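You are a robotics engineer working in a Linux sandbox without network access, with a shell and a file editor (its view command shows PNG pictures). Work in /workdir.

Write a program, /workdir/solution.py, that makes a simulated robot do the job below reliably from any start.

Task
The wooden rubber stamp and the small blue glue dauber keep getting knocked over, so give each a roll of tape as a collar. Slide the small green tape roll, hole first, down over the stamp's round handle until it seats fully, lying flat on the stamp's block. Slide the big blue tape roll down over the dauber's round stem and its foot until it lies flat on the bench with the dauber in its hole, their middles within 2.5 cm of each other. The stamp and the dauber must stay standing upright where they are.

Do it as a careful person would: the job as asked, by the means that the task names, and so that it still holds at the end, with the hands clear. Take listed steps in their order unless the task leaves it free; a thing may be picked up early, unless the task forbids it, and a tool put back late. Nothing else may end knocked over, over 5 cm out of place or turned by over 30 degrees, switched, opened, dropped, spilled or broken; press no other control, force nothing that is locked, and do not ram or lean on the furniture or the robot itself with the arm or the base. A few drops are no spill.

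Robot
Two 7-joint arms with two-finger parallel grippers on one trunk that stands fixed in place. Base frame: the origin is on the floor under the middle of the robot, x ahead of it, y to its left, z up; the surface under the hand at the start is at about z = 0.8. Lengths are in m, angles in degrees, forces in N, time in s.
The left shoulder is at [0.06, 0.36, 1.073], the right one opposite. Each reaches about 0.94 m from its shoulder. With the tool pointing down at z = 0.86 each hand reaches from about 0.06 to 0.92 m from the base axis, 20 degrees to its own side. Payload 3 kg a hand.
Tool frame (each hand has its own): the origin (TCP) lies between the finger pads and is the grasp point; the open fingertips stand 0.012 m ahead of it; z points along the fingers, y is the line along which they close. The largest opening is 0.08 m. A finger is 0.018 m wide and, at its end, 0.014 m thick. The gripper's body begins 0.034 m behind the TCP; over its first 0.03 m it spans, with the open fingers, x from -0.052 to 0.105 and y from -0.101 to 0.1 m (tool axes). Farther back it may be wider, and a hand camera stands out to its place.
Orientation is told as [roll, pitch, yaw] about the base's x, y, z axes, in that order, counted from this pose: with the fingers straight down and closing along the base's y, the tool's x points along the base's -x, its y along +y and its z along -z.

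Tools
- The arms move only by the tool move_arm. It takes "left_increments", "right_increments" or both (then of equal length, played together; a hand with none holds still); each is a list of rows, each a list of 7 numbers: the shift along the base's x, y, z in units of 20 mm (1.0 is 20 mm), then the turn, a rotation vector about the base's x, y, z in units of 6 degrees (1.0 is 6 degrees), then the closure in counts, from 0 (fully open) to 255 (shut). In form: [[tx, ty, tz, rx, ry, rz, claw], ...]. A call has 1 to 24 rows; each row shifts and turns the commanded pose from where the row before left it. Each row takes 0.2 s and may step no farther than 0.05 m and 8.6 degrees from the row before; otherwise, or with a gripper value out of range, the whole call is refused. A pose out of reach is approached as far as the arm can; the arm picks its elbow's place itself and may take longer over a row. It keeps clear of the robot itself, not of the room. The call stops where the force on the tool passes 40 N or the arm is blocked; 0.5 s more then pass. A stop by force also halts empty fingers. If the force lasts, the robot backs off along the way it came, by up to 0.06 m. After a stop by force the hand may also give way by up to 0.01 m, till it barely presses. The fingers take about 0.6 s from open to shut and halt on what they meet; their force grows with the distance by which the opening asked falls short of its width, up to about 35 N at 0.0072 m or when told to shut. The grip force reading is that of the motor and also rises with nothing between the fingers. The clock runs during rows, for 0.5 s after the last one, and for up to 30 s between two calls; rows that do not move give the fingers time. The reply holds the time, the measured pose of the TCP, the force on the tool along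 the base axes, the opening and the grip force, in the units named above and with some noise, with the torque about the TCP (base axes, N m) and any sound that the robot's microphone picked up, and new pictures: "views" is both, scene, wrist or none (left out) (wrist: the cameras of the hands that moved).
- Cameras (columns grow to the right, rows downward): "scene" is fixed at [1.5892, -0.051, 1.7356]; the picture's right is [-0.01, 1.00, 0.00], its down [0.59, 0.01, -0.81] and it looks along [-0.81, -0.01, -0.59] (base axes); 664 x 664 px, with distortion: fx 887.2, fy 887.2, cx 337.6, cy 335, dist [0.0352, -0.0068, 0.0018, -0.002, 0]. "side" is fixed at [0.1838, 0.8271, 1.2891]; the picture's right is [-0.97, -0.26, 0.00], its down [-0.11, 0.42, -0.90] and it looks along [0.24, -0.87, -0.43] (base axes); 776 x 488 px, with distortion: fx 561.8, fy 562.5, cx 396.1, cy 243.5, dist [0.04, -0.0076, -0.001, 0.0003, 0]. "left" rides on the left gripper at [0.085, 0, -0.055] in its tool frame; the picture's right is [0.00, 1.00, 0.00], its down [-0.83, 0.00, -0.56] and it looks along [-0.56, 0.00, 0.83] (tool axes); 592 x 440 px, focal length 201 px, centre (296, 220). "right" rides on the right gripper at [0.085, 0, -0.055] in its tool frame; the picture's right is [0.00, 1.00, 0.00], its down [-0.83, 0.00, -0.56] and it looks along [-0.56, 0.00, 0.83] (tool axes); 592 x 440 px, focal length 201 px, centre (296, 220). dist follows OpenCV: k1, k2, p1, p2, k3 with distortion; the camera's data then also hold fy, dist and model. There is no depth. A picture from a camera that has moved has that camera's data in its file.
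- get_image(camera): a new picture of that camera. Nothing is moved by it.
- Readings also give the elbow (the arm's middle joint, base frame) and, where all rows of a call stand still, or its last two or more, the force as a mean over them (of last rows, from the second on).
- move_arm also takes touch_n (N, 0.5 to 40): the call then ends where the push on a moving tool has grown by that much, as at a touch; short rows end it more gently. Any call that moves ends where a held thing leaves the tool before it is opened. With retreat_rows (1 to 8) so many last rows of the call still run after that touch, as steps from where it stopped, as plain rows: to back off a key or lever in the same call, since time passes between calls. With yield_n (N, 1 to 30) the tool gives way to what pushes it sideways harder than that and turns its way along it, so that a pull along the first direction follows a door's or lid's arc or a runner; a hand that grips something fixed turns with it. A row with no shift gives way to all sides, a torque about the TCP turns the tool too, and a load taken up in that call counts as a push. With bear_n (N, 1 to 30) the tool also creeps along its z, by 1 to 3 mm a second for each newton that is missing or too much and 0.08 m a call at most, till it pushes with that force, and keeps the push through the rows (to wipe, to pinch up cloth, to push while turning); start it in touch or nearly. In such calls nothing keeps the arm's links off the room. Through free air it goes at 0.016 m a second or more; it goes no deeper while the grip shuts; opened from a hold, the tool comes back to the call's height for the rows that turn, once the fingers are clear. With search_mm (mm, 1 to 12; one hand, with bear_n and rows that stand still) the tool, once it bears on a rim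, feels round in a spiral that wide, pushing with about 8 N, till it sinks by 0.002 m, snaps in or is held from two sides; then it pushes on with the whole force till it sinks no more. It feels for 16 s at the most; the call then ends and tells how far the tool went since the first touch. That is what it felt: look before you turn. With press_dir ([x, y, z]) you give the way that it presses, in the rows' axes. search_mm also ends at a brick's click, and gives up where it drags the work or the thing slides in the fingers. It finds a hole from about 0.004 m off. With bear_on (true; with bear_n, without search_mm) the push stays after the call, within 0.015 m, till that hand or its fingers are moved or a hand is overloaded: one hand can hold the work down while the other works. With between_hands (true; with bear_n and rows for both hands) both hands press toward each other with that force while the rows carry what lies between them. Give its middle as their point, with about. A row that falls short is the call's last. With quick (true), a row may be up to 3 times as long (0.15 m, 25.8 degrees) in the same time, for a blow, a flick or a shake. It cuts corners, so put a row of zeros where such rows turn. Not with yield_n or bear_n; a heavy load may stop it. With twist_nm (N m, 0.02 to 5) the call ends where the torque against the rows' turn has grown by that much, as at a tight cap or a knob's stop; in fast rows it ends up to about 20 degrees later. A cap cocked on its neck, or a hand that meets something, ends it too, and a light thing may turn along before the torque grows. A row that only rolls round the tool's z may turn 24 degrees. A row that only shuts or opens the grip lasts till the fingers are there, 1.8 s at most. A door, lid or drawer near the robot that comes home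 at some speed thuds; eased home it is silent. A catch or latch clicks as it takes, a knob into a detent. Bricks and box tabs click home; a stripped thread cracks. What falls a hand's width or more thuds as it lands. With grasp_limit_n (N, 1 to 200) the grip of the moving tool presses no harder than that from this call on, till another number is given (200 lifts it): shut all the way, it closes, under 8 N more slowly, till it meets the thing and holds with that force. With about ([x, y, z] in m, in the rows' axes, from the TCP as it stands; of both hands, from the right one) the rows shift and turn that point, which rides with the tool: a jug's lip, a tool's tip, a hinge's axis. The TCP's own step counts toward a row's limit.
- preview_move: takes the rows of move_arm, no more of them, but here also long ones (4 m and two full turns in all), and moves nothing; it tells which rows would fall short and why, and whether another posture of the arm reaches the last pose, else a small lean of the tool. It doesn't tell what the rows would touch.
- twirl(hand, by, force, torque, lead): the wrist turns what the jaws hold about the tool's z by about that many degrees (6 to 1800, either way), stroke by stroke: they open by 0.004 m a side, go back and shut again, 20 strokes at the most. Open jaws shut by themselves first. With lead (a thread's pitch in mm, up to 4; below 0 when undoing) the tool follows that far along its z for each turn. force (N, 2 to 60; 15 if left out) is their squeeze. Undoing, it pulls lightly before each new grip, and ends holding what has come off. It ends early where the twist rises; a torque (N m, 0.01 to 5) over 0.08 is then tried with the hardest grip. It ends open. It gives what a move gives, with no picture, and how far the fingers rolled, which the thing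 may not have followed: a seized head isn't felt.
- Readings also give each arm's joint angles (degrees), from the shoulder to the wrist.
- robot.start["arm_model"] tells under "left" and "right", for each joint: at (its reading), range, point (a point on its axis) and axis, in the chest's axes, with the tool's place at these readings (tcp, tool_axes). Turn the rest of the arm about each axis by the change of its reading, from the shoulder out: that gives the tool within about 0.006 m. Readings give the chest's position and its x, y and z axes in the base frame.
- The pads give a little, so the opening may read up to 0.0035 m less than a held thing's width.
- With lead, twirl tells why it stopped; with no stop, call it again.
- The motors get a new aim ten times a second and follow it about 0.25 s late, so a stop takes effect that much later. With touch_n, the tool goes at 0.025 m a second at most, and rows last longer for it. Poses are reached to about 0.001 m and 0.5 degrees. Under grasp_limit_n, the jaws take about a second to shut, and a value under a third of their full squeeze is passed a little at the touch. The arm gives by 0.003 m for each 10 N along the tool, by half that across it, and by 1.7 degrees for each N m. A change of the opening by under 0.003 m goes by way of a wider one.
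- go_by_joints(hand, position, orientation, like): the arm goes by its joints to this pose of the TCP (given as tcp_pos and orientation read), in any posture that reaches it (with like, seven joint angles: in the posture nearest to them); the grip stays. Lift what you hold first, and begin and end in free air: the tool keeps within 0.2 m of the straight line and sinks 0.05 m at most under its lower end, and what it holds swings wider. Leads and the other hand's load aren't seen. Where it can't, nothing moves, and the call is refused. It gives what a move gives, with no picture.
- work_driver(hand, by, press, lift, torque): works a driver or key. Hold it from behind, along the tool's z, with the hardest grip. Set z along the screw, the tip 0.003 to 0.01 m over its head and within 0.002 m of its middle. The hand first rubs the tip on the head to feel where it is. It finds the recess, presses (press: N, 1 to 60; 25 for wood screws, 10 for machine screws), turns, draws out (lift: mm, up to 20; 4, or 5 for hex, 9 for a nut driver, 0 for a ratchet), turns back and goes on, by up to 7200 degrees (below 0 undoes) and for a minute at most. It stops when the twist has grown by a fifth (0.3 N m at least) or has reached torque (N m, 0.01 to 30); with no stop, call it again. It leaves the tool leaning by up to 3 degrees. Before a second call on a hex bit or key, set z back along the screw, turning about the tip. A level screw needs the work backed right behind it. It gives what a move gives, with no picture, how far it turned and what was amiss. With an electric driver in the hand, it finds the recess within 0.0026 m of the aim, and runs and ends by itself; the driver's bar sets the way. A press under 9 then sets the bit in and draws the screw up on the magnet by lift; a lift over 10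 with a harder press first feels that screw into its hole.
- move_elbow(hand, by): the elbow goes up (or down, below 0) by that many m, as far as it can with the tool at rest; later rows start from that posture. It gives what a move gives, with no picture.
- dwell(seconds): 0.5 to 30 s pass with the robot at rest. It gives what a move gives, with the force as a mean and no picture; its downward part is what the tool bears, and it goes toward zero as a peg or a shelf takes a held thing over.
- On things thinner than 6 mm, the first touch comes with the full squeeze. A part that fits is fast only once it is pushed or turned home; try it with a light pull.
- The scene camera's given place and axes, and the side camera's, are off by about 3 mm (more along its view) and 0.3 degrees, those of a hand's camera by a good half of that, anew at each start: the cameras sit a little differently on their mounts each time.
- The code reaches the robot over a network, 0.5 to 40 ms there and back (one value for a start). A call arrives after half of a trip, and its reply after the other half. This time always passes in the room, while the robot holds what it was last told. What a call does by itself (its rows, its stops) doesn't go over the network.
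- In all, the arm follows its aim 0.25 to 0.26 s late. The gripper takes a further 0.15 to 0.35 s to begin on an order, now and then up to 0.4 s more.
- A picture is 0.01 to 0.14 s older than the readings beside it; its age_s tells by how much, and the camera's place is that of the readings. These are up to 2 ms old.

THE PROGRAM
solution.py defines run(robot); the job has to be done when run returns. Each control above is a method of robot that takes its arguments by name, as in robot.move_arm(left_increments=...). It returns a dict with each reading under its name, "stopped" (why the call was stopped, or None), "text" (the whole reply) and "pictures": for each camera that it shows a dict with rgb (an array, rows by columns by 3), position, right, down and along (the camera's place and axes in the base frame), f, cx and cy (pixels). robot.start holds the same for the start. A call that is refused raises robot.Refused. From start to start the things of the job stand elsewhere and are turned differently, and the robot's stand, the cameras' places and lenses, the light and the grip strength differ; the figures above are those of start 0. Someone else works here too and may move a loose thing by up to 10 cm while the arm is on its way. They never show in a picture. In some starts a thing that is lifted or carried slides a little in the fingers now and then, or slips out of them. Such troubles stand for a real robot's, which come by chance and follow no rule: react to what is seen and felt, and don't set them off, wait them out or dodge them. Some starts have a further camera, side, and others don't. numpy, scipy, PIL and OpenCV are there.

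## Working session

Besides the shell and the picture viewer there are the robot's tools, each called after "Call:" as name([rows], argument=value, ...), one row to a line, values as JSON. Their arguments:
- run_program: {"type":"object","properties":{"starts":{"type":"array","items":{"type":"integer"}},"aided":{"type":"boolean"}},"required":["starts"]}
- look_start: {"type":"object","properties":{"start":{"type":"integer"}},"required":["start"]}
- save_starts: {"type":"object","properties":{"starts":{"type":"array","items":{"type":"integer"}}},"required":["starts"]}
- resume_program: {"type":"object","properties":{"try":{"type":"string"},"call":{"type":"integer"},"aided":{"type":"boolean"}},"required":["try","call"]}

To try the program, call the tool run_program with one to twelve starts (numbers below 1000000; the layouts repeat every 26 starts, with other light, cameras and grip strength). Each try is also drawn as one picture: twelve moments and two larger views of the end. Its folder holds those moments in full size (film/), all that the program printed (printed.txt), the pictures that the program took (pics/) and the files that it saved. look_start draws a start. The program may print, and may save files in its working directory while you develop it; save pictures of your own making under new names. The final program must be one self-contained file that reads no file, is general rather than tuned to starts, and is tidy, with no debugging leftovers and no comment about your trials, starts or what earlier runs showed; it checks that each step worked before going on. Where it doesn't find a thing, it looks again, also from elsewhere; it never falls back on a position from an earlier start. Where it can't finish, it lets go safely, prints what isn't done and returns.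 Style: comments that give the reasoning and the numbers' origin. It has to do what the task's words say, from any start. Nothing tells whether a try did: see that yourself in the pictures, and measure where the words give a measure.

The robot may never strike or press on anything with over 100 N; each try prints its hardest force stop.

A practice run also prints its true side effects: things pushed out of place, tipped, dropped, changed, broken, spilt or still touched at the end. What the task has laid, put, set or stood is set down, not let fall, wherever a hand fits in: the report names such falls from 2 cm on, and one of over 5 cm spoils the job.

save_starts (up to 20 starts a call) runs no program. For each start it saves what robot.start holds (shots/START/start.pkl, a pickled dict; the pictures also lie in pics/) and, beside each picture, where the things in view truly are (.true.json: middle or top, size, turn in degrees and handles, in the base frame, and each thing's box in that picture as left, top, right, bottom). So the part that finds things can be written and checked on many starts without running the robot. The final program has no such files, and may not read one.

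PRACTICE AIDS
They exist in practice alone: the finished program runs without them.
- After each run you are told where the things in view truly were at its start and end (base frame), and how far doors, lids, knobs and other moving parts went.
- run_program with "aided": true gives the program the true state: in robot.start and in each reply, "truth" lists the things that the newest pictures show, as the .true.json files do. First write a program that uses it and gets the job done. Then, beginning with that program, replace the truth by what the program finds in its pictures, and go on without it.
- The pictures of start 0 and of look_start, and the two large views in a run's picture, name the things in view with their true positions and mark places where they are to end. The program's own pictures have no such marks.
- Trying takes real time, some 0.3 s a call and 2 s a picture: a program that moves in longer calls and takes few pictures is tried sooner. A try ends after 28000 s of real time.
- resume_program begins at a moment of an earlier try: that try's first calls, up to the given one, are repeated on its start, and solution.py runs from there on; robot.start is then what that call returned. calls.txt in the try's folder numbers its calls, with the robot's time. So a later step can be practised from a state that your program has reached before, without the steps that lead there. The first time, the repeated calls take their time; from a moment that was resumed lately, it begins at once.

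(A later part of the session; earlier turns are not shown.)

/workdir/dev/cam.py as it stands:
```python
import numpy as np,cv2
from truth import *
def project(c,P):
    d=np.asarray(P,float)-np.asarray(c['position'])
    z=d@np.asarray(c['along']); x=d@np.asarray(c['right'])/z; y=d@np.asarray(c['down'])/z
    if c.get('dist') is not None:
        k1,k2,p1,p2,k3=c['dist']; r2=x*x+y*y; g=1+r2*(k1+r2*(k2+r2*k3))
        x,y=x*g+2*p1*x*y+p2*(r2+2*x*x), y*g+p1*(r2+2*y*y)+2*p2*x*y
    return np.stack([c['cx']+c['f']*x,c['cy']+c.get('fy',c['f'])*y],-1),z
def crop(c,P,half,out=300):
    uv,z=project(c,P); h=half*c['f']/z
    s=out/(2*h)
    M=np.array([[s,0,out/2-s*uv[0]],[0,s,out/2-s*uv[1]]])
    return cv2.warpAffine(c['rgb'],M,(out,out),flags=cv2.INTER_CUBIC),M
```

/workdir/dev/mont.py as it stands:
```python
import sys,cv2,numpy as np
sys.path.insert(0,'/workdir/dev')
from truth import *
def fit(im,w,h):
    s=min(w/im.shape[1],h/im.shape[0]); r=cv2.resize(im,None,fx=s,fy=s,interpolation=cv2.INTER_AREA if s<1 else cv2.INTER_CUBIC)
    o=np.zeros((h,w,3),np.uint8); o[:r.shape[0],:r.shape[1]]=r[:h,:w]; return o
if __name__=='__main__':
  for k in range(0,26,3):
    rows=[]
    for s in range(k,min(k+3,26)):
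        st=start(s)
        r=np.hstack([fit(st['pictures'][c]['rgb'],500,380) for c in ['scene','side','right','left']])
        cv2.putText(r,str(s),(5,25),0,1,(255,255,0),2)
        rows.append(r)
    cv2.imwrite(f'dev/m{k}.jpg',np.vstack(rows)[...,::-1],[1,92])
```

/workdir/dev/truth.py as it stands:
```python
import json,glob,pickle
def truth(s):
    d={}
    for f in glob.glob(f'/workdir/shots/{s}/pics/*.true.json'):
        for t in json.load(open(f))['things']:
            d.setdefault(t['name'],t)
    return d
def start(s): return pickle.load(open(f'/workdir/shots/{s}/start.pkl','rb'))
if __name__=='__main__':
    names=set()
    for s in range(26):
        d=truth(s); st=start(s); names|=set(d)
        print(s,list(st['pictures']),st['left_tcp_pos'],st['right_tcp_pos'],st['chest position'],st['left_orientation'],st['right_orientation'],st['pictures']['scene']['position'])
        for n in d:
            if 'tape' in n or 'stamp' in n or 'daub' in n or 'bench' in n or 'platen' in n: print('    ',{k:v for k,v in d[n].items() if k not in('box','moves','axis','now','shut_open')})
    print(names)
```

View /workdir/runs/003_start2/film.png

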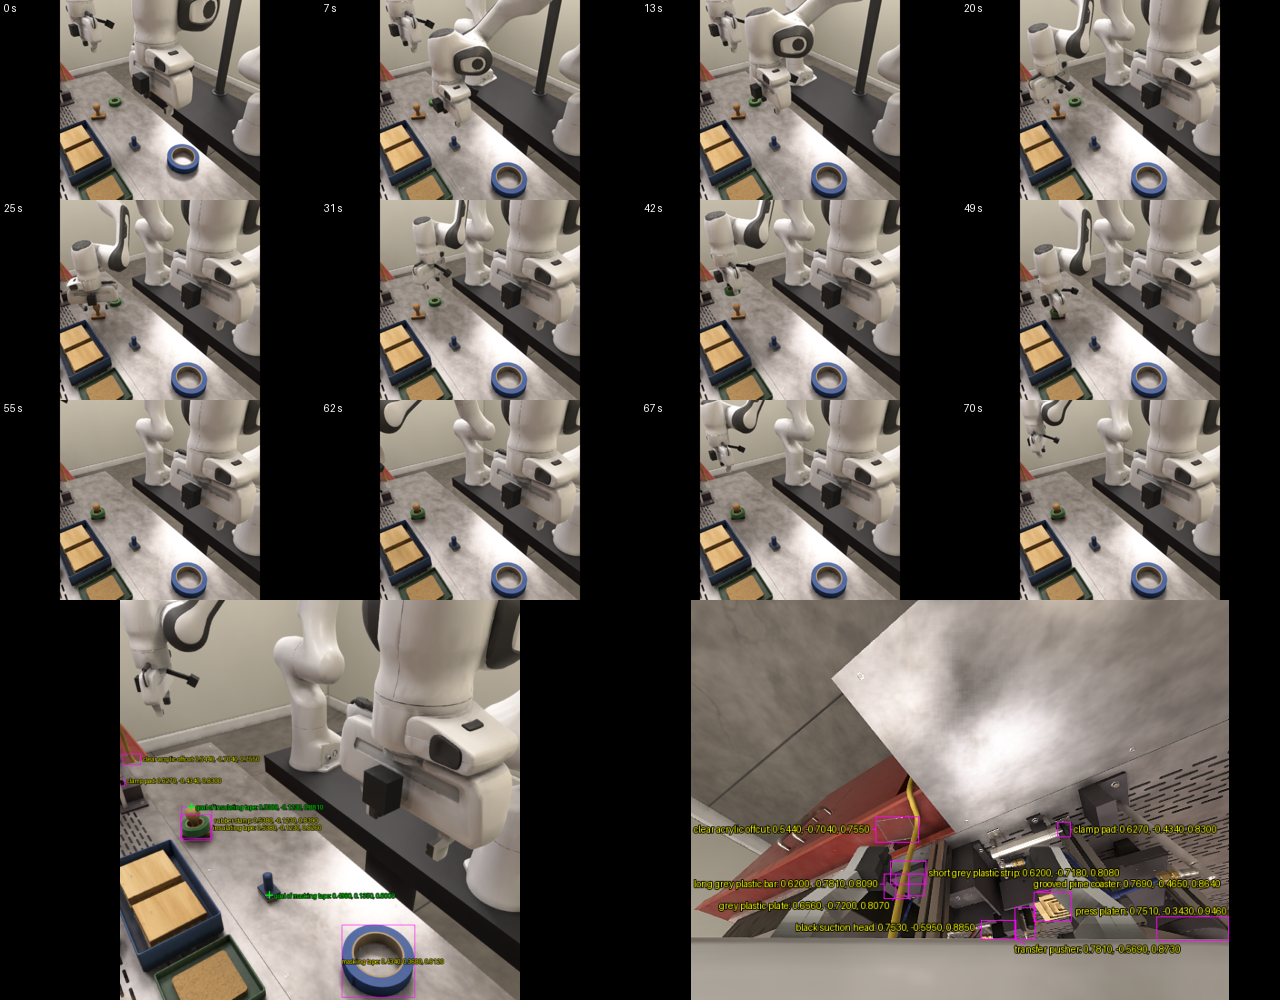

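```bash
cd /workdir; cat > dev/showp.py <<'E'
import sys,pickle,cv2,numpy as np
from mont import fit
def sheet(ims,cols,w,h,name,labels=None):
    T=[]
    for i,im in enumerate(ims):
        t=fit(im,w,h)
        if labels: cv2.putText(t,str(labels[i]),(4,16),0,.55,(255,255,0),1,cv2.LINE_AA)
        T.append(t)
    while len(T)%cols: T.append(np.zeros_like(T[0]))
    cv2.imwrite(name,np.vstack([np.hstack(T[i:i+cols]) for i in range(0,len(T),cols)])[...,::-1],[1,92])
if __name__=='__main__':
    P=pickle.load(open(sys.argv[1],'rb'))
    print([(i,p[0],p[1]) for i,p in enumerate(P)])
    idx=eval(sys.argv[2])
    sheet([P[i][2]['rgb'] for i in idx],3,592,440,'/workdir/dev/s.jpg',[f'{i} {P[i][0]}' for i in idx])
E
python3 dev/showp.py runs/003_start2/pics.pkl "[1,4,5,8,12,17,19,20,21]"
```

```text
[(0, 'B', 'left'), (1, 'B', 'left'), (2, 'B', 'left'), (3, 'D', 'left'), (4, 'D', 'left'), (5, 'D', 'left'), (6, 'D', 'left'), (7, 'S', 'right'), (8, 'S', 'right'), (9, 'S', 'right'), (10, 'S', 'right'), (11, 'S', 'right'), (12, 'S', 'right'), (13, 'G', 'right'), (14, 'G', 'right'), (15, 'G', 'right'), (16, 'G', 'right'), (17, 'G', 'right'), (18, 'Gc', 'right'), (19, 'Gh', 'right'), (20, 'GS', 'right'), (21, 'GS', 'right'), (22, 'GS', 'side'), (23, 'GS', 'right'), (24, 'GS', 'side'), (25, 'GS', 'right'), (26, 'GS', 'side'), (27, 'GSo', 'right'), (28, 'GSo', 'side'), (29, 'GSo', 'right'), (30, 'P', 'right'), (31, 'P', 'right'), (32, 'P', 'right'), (33, 'P', 'right'), (34, 'P', 'right'), (35, 'P', 'right'), (36, 'P', 'right'), (37, 'P', 'right'), (38, 'P', 'right'), (39, 'P', 'right')]
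```

View /workdir/dev/s.jpg

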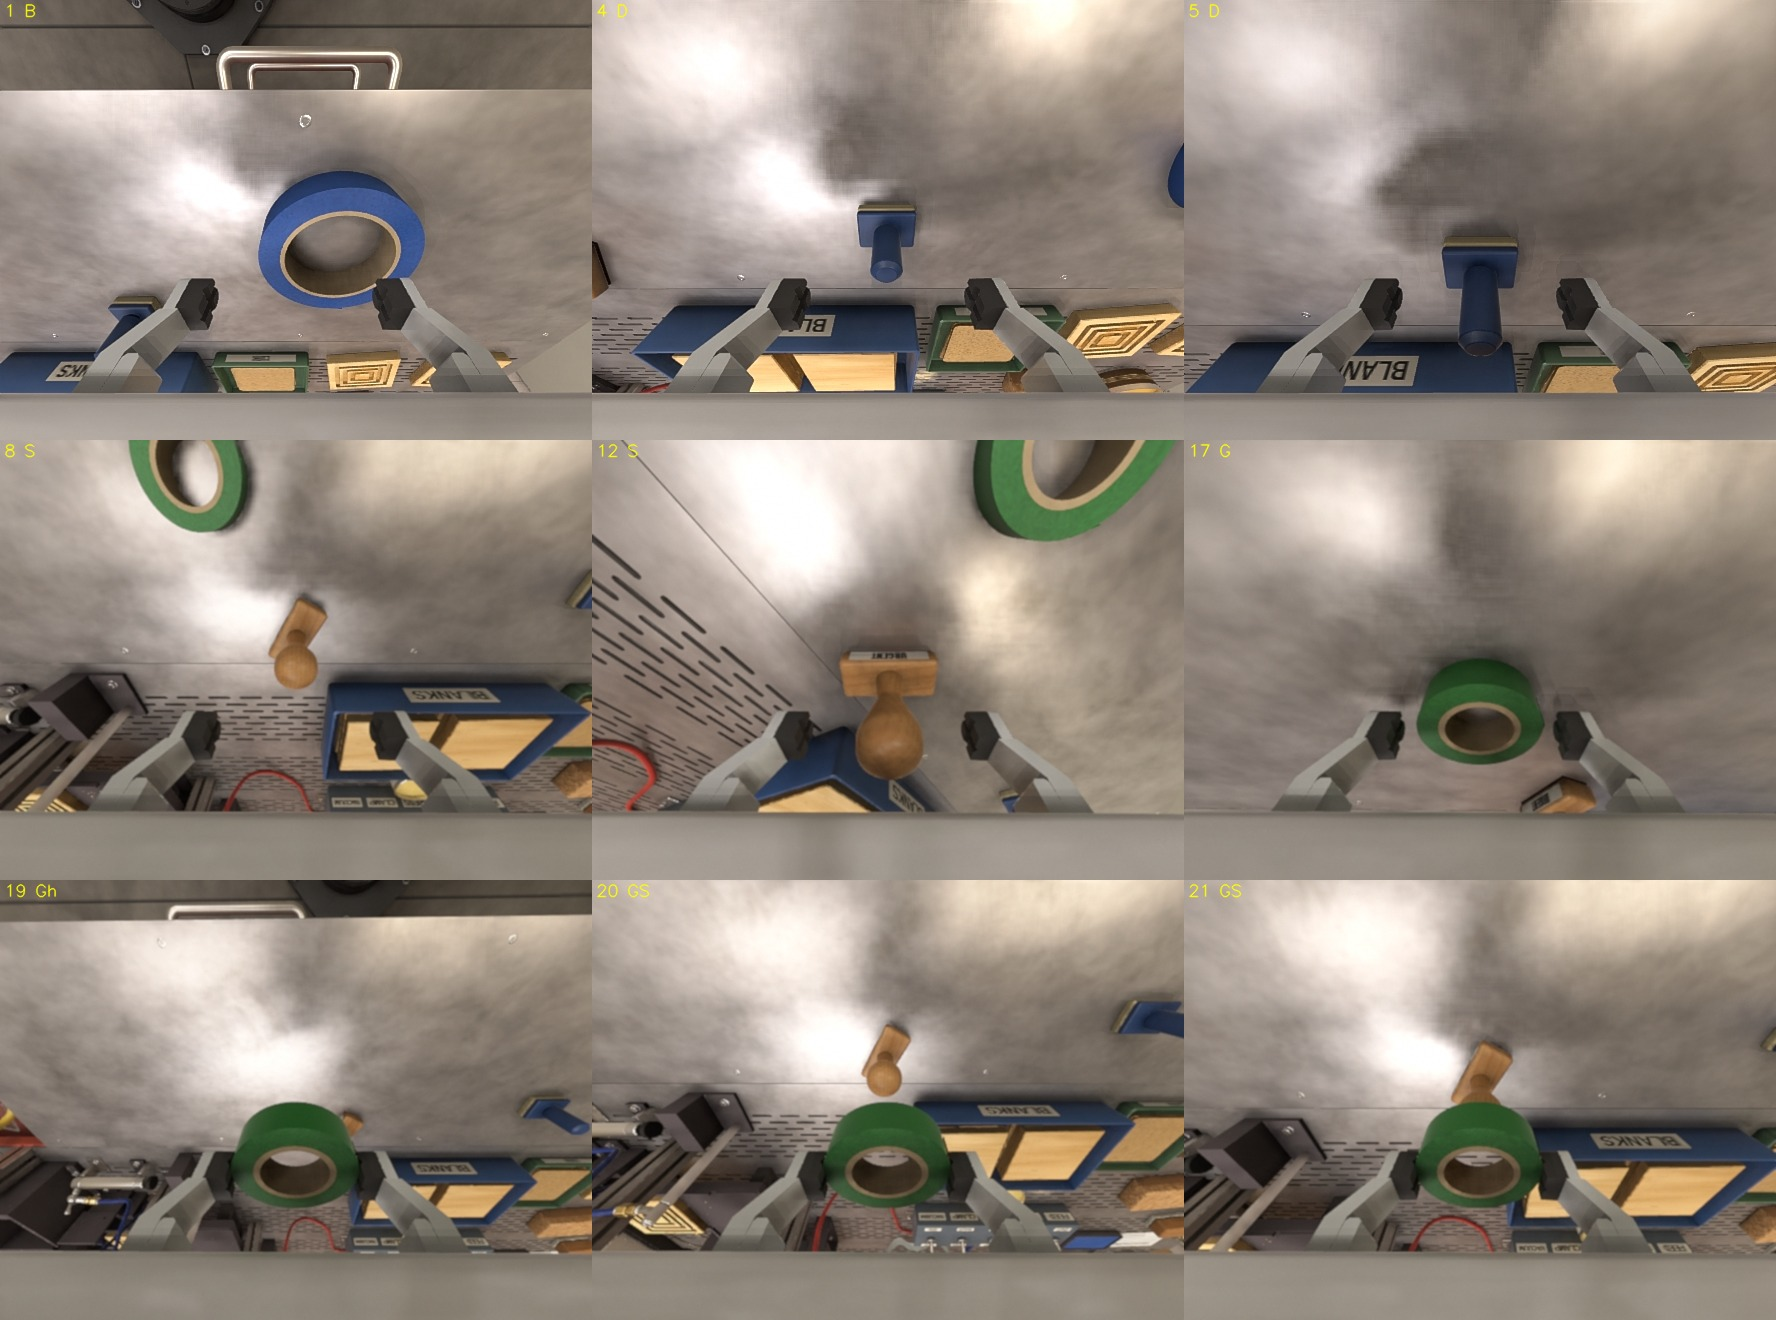

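```bash
cd /workdir; cat > dev/z2.py <<'E'
from cam import *
from showp import sheet
P=pickle.load(open('/workdir/runs/003_start2/pics.pkl','rb'))
ims=[crop(P[i][2],[0.52,-0.122,0.89],0.13,580)[0] for i in (22,26,28)]
sheet(ims,3,580,580,'/workdir/dev/s.jpg')
E
python3 dev/z2.py
```

```text
(no output)
```

View /workdir/dev/s.jpg

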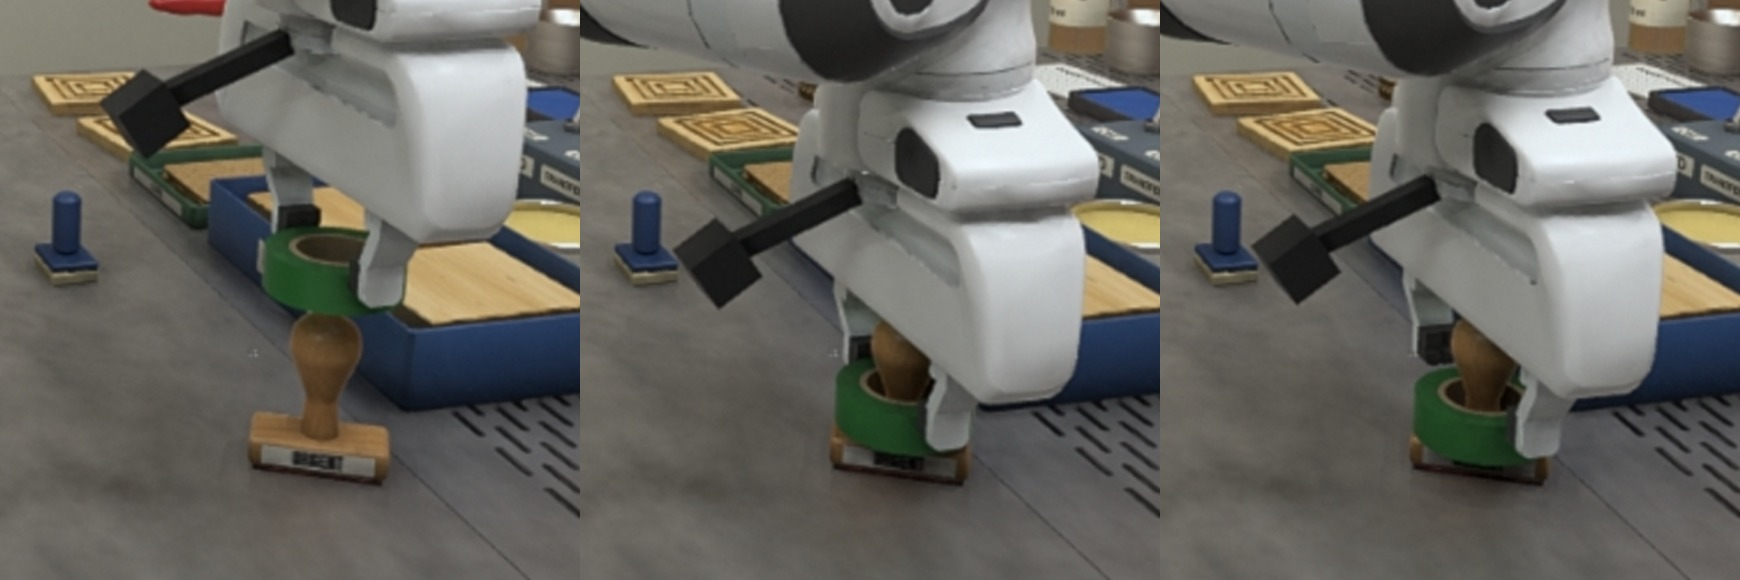

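Call:
save_starts(starts=[26,27,28,29,30,31,32,33,34,35,36,37,38,39,40,41,42,43,44,45])

```text
shots/26: start.pkl, pics/000_scene.true.json, pics/000_right.true.json, pics/000_left.true.json, pics/000_side.true.json
shots/27: start.pkl, pics/000_scene.true.json, pics/000_right.true.json, pics/000_left.true.json, pics/000_side.true.json
shots/28: start.pkl, pics/000_scene.true.json, pics/000_right.true.json, pics/000_left.true.json, pics/000_side.true.json
shots/29: start.pkl, pics/000_scene.true.json, pics/000_right.true.json, pics/000_left.true.json, pics/000_side.true.json
shots/30: start.pkl, pics/000_scene.true.json, pics/000_right.true.json, pics/000_left.true.json, pics/000_side.true.json
shots/31: start.pkl, pics/000_scene.true.json, pics/000_right.true.json, pics/000_left.true.json, pics/000_side.true.json
shots/32: start.pkl, pics/000_scene.true.json, pics/000_right.true.json, pics/000_left.true.json, pics/000_side.true.json
shots/33: start.pkl, pics/000_scene.true.json, pics/000_right.true.json, pics/000_left.true.json, pics/000_side.true.json
shots/34: start.pkl, pics/000_scene.true.json, pics/000_right.true.json, pics/000_left.true.json, pics/000_side.true.json
shots/35: start.pkl, pics/000_scene.true.json, pics/000_right.true.json, pics/000_left.true.json, pics/000_side.true.json
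shots/36: start.pkl, pics/000_scene.true.json, pics/000_right.true.json, pics/000_left.true.json, pics/000_side.true.json
shots/37: start.pkl, pics/000_scene.true.json, pics/000_right.true.json, pics/000_left.true.json, pics/000_side.true.json
shots/38: start.pkl, pics/000_scene.true.json, pics/000_right.true.json, pics/000_left.true.json, pics/000_side.true.json
shots/39: start.pkl, pics/000_scene.true.json, pics/000_right.true.json, pics/000_left.true.json, pics/000_side.true.json
shots/40: start.pkl, pics/000_scene.true.json, pics/000_right.true.json, pics/000_left.true.json, pics/000_side.true.json
shots/41: start.pkl, pics/000_scene.true.json, pics/000_right.true.json, pics/000_left.true.json, pics/000_side.true.json
shots/42: start.pkl, pics/000_scene.true.json, pics/000_right.true.json, pics/000_left.true.json, pics/000_side.true.json
shots/43: start.pkl, pics/000_scene.true.json, pics/000_right.true.json, pics/000_left.true.json, pics/000_side.true.json
shots/44: start.pkl, pics/000_scene.true.json, pics/000_right.true.json, pics/000_left.true.json, pics/000_side.true.json
shots/45: start.pkl, pics/000_scene.true.json, pics/000_right.true.json, pics/000_left.true.json, pics/000_side.true.json
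```

Call:
save_starts(starts=[46,47,48,49,50,51,52,53,54,55,56,57,58,59,60,61,62,63,64,65])

```text
shots/46: start.pkl, pics/000_scene.true.json, pics/000_right.true.json, pics/000_left.true.json, pics/000_side.true.json
shots/47: start.pkl, pics/000_scene.true.json, pics/000_right.true.json, pics/000_left.true.json, pics/000_side.true.json
shots/48: start.pkl, pics/000_scene.true.json, pics/000_right.true.json, pics/000_left.true.json, pics/000_side.true.json
shots/49: start.pkl, pics/000_scene.true.json, pics/000_right.true.json, pics/000_left.true.json, pics/000_side.true.json
shots/50: start.pkl, pics/000_scene.true.json, pics/000_right.true.json, pics/000_left.true.json, pics/000_side.true.json
shots/51: start.pkl, pics/000_scene.true.json, pics/000_right.true.json, pics/000_left.true.json, pics/000_side.true.json
shots/52: start.pkl, pics/000_scene.true.json, pics/000_right.true.json, pics/000_left.true.json, pics/000_side.true.json
shots/53: start.pkl, pics/000_scene.true.json, pics/000_right.true.json, pics/000_left.true.json, pics/000_side.true.json
shots/54: start.pkl, pics/000_scene.true.json, pics/000_right.true.json, pics/000_left.true.json, pics/000_side.true.json
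shots/55: start.pkl, pics/000_scene.true.json, pics/000_right.true.json, pics/000_left.true.json, pics/000_side.true.json
shots/56: start.pkl, pics/000_scene.true.json, pics/000_right.true.json, pics/000_left.true.json, pics/000_side.true.json
shots/57: start.pkl, pics/000_scene.true.json, pics/000_right.true.json, pics/000_left.true.json, pics/000_side.true.json
shots/58: start.pkl, pics/000_scene.true.json, pics/000_right.true.json, pics/000_left.true.json, pics/000_side.true.json
shots/59: start.pkl, pics/000_scene.true.json, pics/000_right.true.json, pics/000_left.true.json, pics/000_side.true.json
shots/60: start.pkl, pics/000_scene.true.json, pics/000_right.true.json, pics/000_left.true.json, pics/000_side.true.json
shots/61: start.pkl, pics/000_scene.true.json, pics/000_right.true.json, pics/000_left.true.json, pics/000_side.true.json
shots/62: start.pkl, pics/000_scene.true.json, pics/000_right.true.json, pics/000_left.true.json, pics/000_side.true.json
shots/63: start.pkl, pics/000_scene.true.json, pics/000_right.true.json, pics/000_left.true.json, pics/000_side.true.json
shots/64: start.pkl, pics/000_scene.true.json, pics/000_right.true.json, pics/000_left.true.json, pics/000_side.true.json
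shots/65: start.pkl, pics/000_scene.true.json, pics/000_right.true.json, pics/000_left.true.json, pics/000_side.true.json
```

Call:
save_starts(starts=[66,67,68,69,70,71,72,73,74,75,76,77])

```text
shots/66: start.pkl, pics/000_scene.true.json, pics/000_right.true.json, pics/000_left.true.json, pics/000_side.true.json
shots/67: start.pkl, pics/000_scene.true.json, pics/000_right.true.json, pics/000_left.true.json, pics/000_side.true.json
shots/68: start.pkl, pics/000_scene.true.json, pics/000_right.true.json, pics/000_left.true.json, pics/000_side.true.json
shots/69: start.pkl, pics/000_scene.true.json, pics/000_right.true.json, pics/000_left.true.json, pics/000_side.true.json
shots/70: start.pkl, pics/000_scene.true.json, pics/000_right.true.json, pics/000_left.true.json, pics/000_side.true.json
shots/71: start.pkl, pics/000_scene.true.json, pics/000_right.true.json, pics/000_left.true.json, pics/000_side.true.json
shots/72: start.pkl, pics/000_scene.true.json, pics/000_right.true.json, pics/000_left.true.json, pics/000_side.true.json
shots/73: start.pkl, pics/000_scene.true.json, pics/000_right.true.json, pics/000_left.true.json, pics/000_side.true.json
shots/74: start.pkl, pics/000_scene.true.json, pics/000_right.true.json, pics/000_left.true.json, pics/000_side.true.json
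shots/75: start.pkl, pics/000_scene.true.json, pics/000_right.true.json, pics/000_left.true.json, pics/000_side.true.json
shots/76: start.pkl, pics/000_scene.true.json, pics/000_right.true.json, pics/000_left.true.json, pics/000_side.true.json
shots/77: start.pkl, pics/000_scene.true.json, pics/000_right.true.json, pics/000_left.true.json, pics/000_side.true.json
```

```bash
cd /workdir; cat > dev/bench.py <<'E'
from cam import *
import os
def alltruth(s):
    d={}
    for k in range(s%26,400,26):
        if os.path.exists(f'/workdir/shots/{k}'):
            for n,t in truth(k).items(): d.setdefault(n,t)
    return d
def frame(s):
    d=alltruth(s)
    yaw=np.radians(d['steel bench top']['yaw']+90) if 'steel bench top' in d else 0
    R=np.array([[np.cos(yaw),-np.sin(yaw),0],[np.sin(yaw),np.cos(yaw),0],[0,0,1]])
    if 'steel bench top' in d: o=np.array(d['steel bench top']['top'])+R@[0.013,-0.368,0]
    else: o=np.array([*d['press platen']['centre'][:2],0.8])
    return R,o
def tob(c,s):
    R,o=frame(s); c=dict(c); c['position']=R.T@(np.array(c['position'])-o)
    for k in('right','down','along'): c[k]=R.T@np.array(c[k])
    return c
def views():
    V={}
    for s in range(78):
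        for k,c in start(s)['pictures'].items(): V[f'{s}{k}']=tob(c,s)
    P=pickle.load(open('/workdir/runs/003_start2/pics.pkl','rb'))
    for i in range(30,40): V[f'p{i}']=tob(P[i][2],2)
    return V
if __name__=='__main__':
    V=views(); pickle.dump(V,open('/workdir/dev/views.pkl','wb'))
    for s in (0,26,52,16,42,68):
        d=truth(s); st=start(s); print(s,{n:d[n]['centre'] for n in d if 'tape' in n or 'stamp' in n or 'daub' in n},st['right_tcp_pos'],st['pictures']['scene']['position'],st['pictures']['side']['position'])
    for s in range(26):
        d=alltruth(s); R,o=frame(s)
        print(s,o[:2].round(3),{n[:9]:(R.T@(np.array(d[n]['centre'])-o))[:2].round(3).tolist() for n in ('blue glue dauber','blue parts box','green cork tray','cork glue pot') if n in d})
    seen=set()
    for s in range(26):
      R,o=frame(s)
      for f in glob.glob(f'/workdir/shots/{s}/pics/*.true.json'):
        for t in json.load(open(f))['things']:
            if 'centre' in t and not any(w in t['name'] for w in('tape','stamp','daub')):
                p=(R.T@(np.array(t['centre'])-o)); key=(t['name'],tuple(p[:2].round(2)))
                if key not in seen: seen.add(key); print(t['name'],p.round(3),t.get('size'),t.get('yaw'))
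    L=[]
    for k,c in V.items():
        uv,z=project(c,np.array([[0,0,.3],[0.1,0.05,0.0],[-.15,0,0]]))
        h,w=c['rgb'].shape[:2]
        if (z>0).all() and (uv>0).all() and (uv[:,0]<w).all() and (uv[:,1]<h).all() and k[-1]=='e': L.append((round(c['f']/z.mean()),k,c['position'].round(2).tolist()))
    for l in sorted(L)[::-1][:25]: print(l)
E
python3 dev/bench.py
```

```text
0 {'insulating tape': [0.525, -0.312, 0.809], 'rubber stamp': [0.816, -0.335, 0.839], 'masking tape': [0.431, 0.301, 0.812]} [0.4857, -0.4236, 1.1221] [ 1.5892 -0.051   1.7356] [0.1838 0.8271 1.2891]
26 {'insulating tape': [0.525, -0.312, 0.809], 'rubber stamp': [0.816, -0.335, 0.839], 'masking tape': [0.431, 0.301, 0.812], 'blue glue dauber': [0.427, -0.314, 0.826]} [0.4269, -0.4266, 1.1143] [0.8802 1.0054 1.7109] [0.1099 0.8075 1.2514]
52 {'insulating tape': [0.525, -0.312, 0.809], 'rubber stamp': [0.816, -0.335, 0.839], 'masking tape': [0.431, 0.301, 0.812], 'blue glue dauber': [0.427, -0.314, 0.826]} [0.4084, -0.3923, 1.0804] [1.1628 0.251  1.6278] [0.9203 0.8305 1.1828]
16 {'insulating tape': [0.825, -0.322, 0.809], 'rubber stamp': [0.764, -0.024, 0.839], 'masking tape': [0.47, 0.251, 0.812]} [0.3411, -0.6721, 1.0456] [1.0237 0.4268 1.9857] [ 0.9414 -0.9386  1.2517]
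42 {'insulating tape': [0.825, -0.322, 0.809], 'rubber stamp': [0.764, -0.024, 0.839], 'masking tape': [0.47, 0.251, 0.812]} [0.4849, -0.2136, 1.0768] [ 1.2862 -0.2882  1.481 ] [0.0759 0.7255 1.2294]
68 {'insulating tape': [0.824, -0.322, 0.809], 'rubber stamp': [0.764, -0.024, 0.839], 'masking tape': [0.47, 0.251, 0.812], 'blue glue dauber': [0.753, -0.153, 0.826]} [0.4959, -0.2507, 1.1153] [ 1.1628 -0.2984  1.6123] [0.4173 0.8731 1.1204]
0 [ 0.701 -0.443] {'blue glue': [-0.274, 0.129], 'blue part': [-0.065, 0.348], 'green cor': [-0.07, 0.558], 'cork glue': [0.056, 0.383]}
1 [ 0.701 -0.443] {'blue glue': [-0.341, 0.161], 'blue part': [-0.081, 0.348], 'green cor': [-0.086, 0.558], 'cork glue': [0.042, 0.383]}
2 [ 0.751 -0.343] {'blue glue': [-0.253, 0.478], 'blue part': [-0.081, 0.382], 'green cor': [-0.086, 0.592]}
3 [ 0.751 -0.343] {'blue glue': [-0.245, 0.401], 'green cor': [-0.086, 0.54]}
4 [ 0.751 -0.393] {'blue glue': [-0.379, 0.376], 'blue part': [-0.081, 0.379], 'green cor': [-0.086, 0.589]}
5 [ 0.851 -0.393] {'blue glue': [-0.378, 0.429], 'blue part': [-0.081, 0.381], 'green cor': [-0.086, 0.591]}
6 [ 0.801 -0.343] {'blue glue': [-0.308, 0.419], 'blue part': [-0.081, 0.327], 'green cor': [-0.086, 0.537]}
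7 [ 0.751 -0.393] {'blue glue': [-0.234, 0.358], 'blue part': [-0.081, 0.364], 'green cor': [-0.086, 0.574]}
8 [ 0.801 -0.343] {'blue glue': [-0.36, 0.282], 'blue part': [-0.081, 0.374], 'green cor': [-0.086, 0.584]}
9 [ 0.751 -0.393] {'blue glue': [-0.329, 0.569], 'blue part': [-0.081, 0.369], 'green cor': [-0.086, 0.579]}
10 [ 0.801 -0.343] {'blue glue': [-0.302, 0.234], 'blue part': [-0.081, 0.332], 'green cor': [-0.086, 0.542]}
11 [ 0.651 -0.293] {'blue glue': [-0.248, 0.519], 'blue part': [-0.081, 0.38], 'green cor': [-0.086, 0.59], 'cork glue': [0.042, 0.415]}
12 [ 0.701 -0.393] {'blue glue': [-0.374, 0.57], 'blue part': [-0.081, 0.381], 'green cor': [-0.086, 0.591], 'cork glue': [0.042, 0.416]}
13 [ 0.751 -0.393] {'blue glue': [-0.318, 0.488], 'blue part': [-0.081, 0.378], 'green cor': [-0.086, 0.588]}
14 [ 0.751 -0.343] {'blue glue': [-0.331, 0.112], 'blue part': [-0.081, 0.358], 'cork glue': [0.042, 0.393]}
15 [ 0.851 -0.393] {'blue glue': [-0.36, 0.375], 'blue part': [-0.081, 0.374], 'green cor': [-0.086, 0.584]}
16 [ 1.162 -0.1  ] {'blue glue': [-0.327, 0.252], 'blue part': [-0.081, 0.369], 'green cor': [-0.087, 0.579], 'cork glue': [0.041, 0.404]}
17 [ 0.801 -0.443] {'blue glue': [-0.255, 0.404], 'blue part': [-0.081, 0.34], 'green cor': [-0.086, 0.55]}
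18 [ 0.701 -0.243] {'blue part': [-0.081, 0.381], 'green cor': [-0.086, 0.591], 'cork glue': [0.042, 0.416]}
19 [ 0.751 -0.443] {'blue glue': [-0.311, 0.178], 'blue part': [-0.081, 0.332]}
20 [ 0.751 -0.443] {'blue glue': [-0.27, 0.156], 'blue part': [-0.081, 0.377], 'green cor': [-0.086, 0.587]}
21 [ 0.751 -0.493] {'blue glue': [-0.342, 0.406], 'blue part': [-0.081, 0.331], 'green cor': [-0.086, 0.541]}
22 [ 0.751 -0.343] {'blue glue': [-0.245, 0.43], 'blue part': [-0.081, 0.329], 'green cor': [-0.086, 0.539]}
23 [ 0.801 -0.393] {'blue glue': [-0.309, 0.39], 'blue part': [-0.081, 0.367], 'green cor': [-0.086, 0.577]}
24 [ 0.751 -0.343] {'blue glue': [-0.273, 0.326], 'blue part': [-0.081, 0.376], 'green cor': [-0.086, 0.586]}
25 [ 0.801 -0.443] {'blue glue': [-0.353, 0.279], 'blue part': [-0.081, 0.325], 'green cor': [-0.086, 0.535]}
cork pad [-0.07   0.558  0.011] [0.086, 0.086, 0.003] -90.0
green cork tray [-0.07   0.558  0.009] [0.125, 0.125, 0.018] -90.0
pine blank [-0.066  0.405  0.034] [0.095, 0.095, 0.012] -89.0
pine blank [-0.065  0.407  0.022] [0.095, 0.095, 0.012] -90.0
press platen [0.    0.    0.146] None None
grooved pine coaster [-0.08   0.698  0.006] [0.095, 0.095, 0.012] -82.0
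pine blank [-0.065  0.405  0.01 ] [0.095, 0.095, 0.012] -88.0
sanding block [0.055 0.683 0.015] [0.11, 0.062, 0.03] -80.0
green feed lever [0.162 0.548 0.083] None None
blue transfer lever [0.162 0.488 0.083] None None
pine blank [-0.082  0.405  0.034] [0.095, 0.095, 0.012] -89.0
pine blank [-0.081  0.407  0.022] [0.095, 0.095, 0.012] -90.0
blue parts box [-0.081  0.348  0.022] [0.25, 0.135, 0.045] -90.0
pine blank [-0.079  0.29   0.034] [0.095, 0.095, 0.012] -88.0
cork pad [-0.086  0.558  0.011] [0.086, 0.086, 0.003] -90.0
cork pad [-0.085  0.556  0.008] [0.086, 0.086, 0.003] -93.0
green cork tray [-0.086  0.558  0.009] [0.125, 0.125, 0.018] -90.0
cork glue pot [0.042 0.383 0.015] [0.084, 0.084, 0.03] -90.0
cork pad [-0.086  0.592  0.011] [0.086, 0.086, 0.003] -90.0
cork pad [-0.085  0.59   0.008] [0.086, 0.086, 0.003] -93.0
green cork tray [-0.086  0.592  0.009] [0.125, 0.125, 0.018] -90.0
grooved pine coaster [-0.096  0.732  0.006] [0.095, 0.095, 0.012] -82.0
pine blank [-0.079  0.324  0.034] [0.095, 0.095, 0.012] -88.0
pine blank [-0.082  0.439  0.034] [0.095, 0.095, 0.012] -89.0
cork pad [-0.086  0.54   0.011] [0.086, 0.086, 0.003] -90.0
cork pad [-0.085  0.538  0.008] [0.086, 0.086, 0.003] -93.0
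green cork tray [-0.086  0.54   0.009] [0.125, 0.125, 0.018] -90.0
pine blank [-0.082  0.387  0.034] [0.095, 0.095, 0.012] -89.0
clamp pad [-0.124 -0.091  0.03 ] None None
pine blank [-0.079  0.272  0.034] [0.095, 0.095, 0.012] -88.0
blue parts box [-0.081  0.379  0.022] [0.25, 0.135, 0.045] -90.0
fittings drawer [-0.295  0.086 -0.125] None None
pine blank [-0.082  0.384  0.034] [0.095, 0.095, 0.012] -89.0
cork pad [-0.085  0.535  0.008] [0.086, 0.086, 0.003] -93.0
blue parts box [-0.081  0.327  0.022] [0.25, 0.135, 0.045] -90.0
pine blank [-0.082  0.421  0.034] [0.095, 0.095, 0.012] -89.0
blue parts box [-0.081  0.364  0.022] [0.25, 0.135, 0.045] -90.0
pine blank [-0.079  0.306  0.034] [0.095, 0.095, 0.012] -88.0
cork pad [-0.086  0.574  0.011] [0.086, 0.086, 0.003] -90.0
cork pad [-0.085  0.572  0.008] [0.086, 0.086, 0.003] -93.0
cork pad [-0.086  0.584  0.011] [0.086, 0.086, 0.003] -90.0
pine blank [-0.082  0.431  0.034] [0.095, 0.095, 0.012] -89.0
green cork tray [-0.086  0.584  0.009] [0.125, 0.125, 0.018] -90.0
fittings drawer [-0.295  0.086 -0.125] None None
grooved pine coaster [-0.096  0.724  0.006] [0.095, 0.095, 0.012] -82.0
blue parts box [-0.081  0.369  0.022] [0.25, 0.135, 0.045] -90.0
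cork pad [-0.085  0.577  0.008] [0.086, 0.086, 0.003] -93.0
grooved pine coaster [-0.101  0.854  0.006] [0.095, 0.095, 0.012] -96.0
grooved pine coaster [-0.096  0.682  0.006] [0.095, 0.095, 0.012] -82.0
grooved pine coaster [ 0.018 -0.122  0.064] [0.095, 0.095, 0.012] -90.0
sanding block [0.039 0.713 0.015] [0.11, 0.062, 0.03] -80.0
grooved pine coaster [-0.101  0.863  0.006] [0.095, 0.095, 0.012] -96.0
beeswax tin [0.049 0.833 0.013] [0.084, 0.084, 0.026] -90.0
pine blank [-0.079  0.3    0.034] [0.095, 0.095, 0.012] -88.0
black suction head [ 0.002 -0.252  0.085] [0.062, 0.017, 0.046] -90.0
sanding block [0.039 0.704 0.015] [0.11, 0.062, 0.03] -35.0
pine blank [-0.079  0.282  0.034] [0.095, 0.095, 0.012] -88.0
blue parts box [-0.081  0.34   0.022] [0.25, 0.135, 0.045] -90.0
transfer pusher [ 0.03  -0.226  0.073] None None
blue parts box [-0.081  0.325  0.022] [0.25, 0.135, 0.045] -90.0
(916, '70scene', [0.54, 0.16, 0.64])
(906, '73scene', [0.25, -0.22, 0.7])
(880, '64side', [-0.67, -0.36, 0.41])
(871, '63side', [-0.47, -0.54, 0.46])
(870, '35side', [-0.32, -0.44, 0.55])
(846, '13side', [-0.67, -0.47, 0.34])
(835, '48side', [-0.52, -0.54, 0.5])
(826, '1side', [-0.71, -0.36, 0.5])
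(826, '18side', [-0.55, -0.47, 0.44])
(800, '22side', [-0.61, -0.53, 0.46])
(795, '65side', [-0.57, -0.46, 0.54])
(747, '33scene', [0.31, 0.37, 0.77])
(738, '59side', [-0.73, -0.5, 0.46])
(730, '18scene', [0.77, 0.58, 0.92])
(723, '0scene', [0.89, 0.39, 0.94])
(716, '44scene', [0.47, -0.04, 1.16])
(713, '63scene', [-0.5, 0.99, 0.64])
(709, '47scene', [0.59, 0.42, 0.72])
(700, '50scene', [0.32, 0.33, 0.81])
(640, '22scene', [0.45, -0.67, 1.25])
(626, '69scene', [-0.6, 0.99, 0.6])
(621, '36side', [-0.29, 1.07, 0.38])
(609, '6side', [-0.57, -0.9, 0.48])
(608, '20scene', [0.44, 0.5, 0.84])
(562, '70side', [0.21, 1.06, 0.54])
```

```bash
cd /workdir; cat > dev/vv.py <<'E'
from cam import *
from showp import sheet
V=pickle.load(open('/workdir/dev/views.pkl','rb'))
def virt(c,P,half,out=800):
    """a virtual upright pinhole camera at the same place, aimed at P"""
    p=c['position']; a=np.array(P,float)-p; d=np.linalg.norm(a); a/=d
    r=np.cross(a,[0,0,1.]); r/=np.linalg.norm(r); dn=np.cross(a,r); f=out/2/half*d
    u,v=np.meshgrid(np.arange(out),np.arange(out))
    X=p+a+((u-out/2)/f)[...,None]*r+((v-out/2)/f)[...,None]*dn
    uv,_=project(c,X); im=cv2.remap(c['rgb'],uv[...,0].astype('f4')-.5,uv[...,1].astype('f4')-.5,cv2.INTER_CUBIC)
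    im=(255*(im/255.)**.75).astype('u1')
    return dict(position=p,along=a,right=r,down=dn,f=f,cx=out/2,cy=out/2,rgb=im)
def ray(c,uv):
    d=c['along']+(uv[0]-c['cx'])/c['f']*c['right']+(uv[1]-c['cy'])/c['f']*c['down']; return d/np.linalg.norm(d)
def tri(obs):
    A=np.zeros((3,3));b=np.zeros(3)
    for c,uv in obs:
        d=ray(c,uv); M=np.eye(3)-np.outer(d,d); A+=M; b+=M@c['position']
    X=np.linalg.solve(A,b); return X.round(3),[np.linalg.norm(project(c,X)[0]-uv).round(1) for c,uv in obs]
if __name__=='__main__':
    K=['70scene','73scene','35side','33scene','p34','p36']
    sheet([virt(V[k],[0,0.0,0.12],0.27,660)['rgb'] for k in K],3,660,660,'/workdir/dev/s.jpg',K)
E
python3 dev/vv.py
```

```text
(no output)
```

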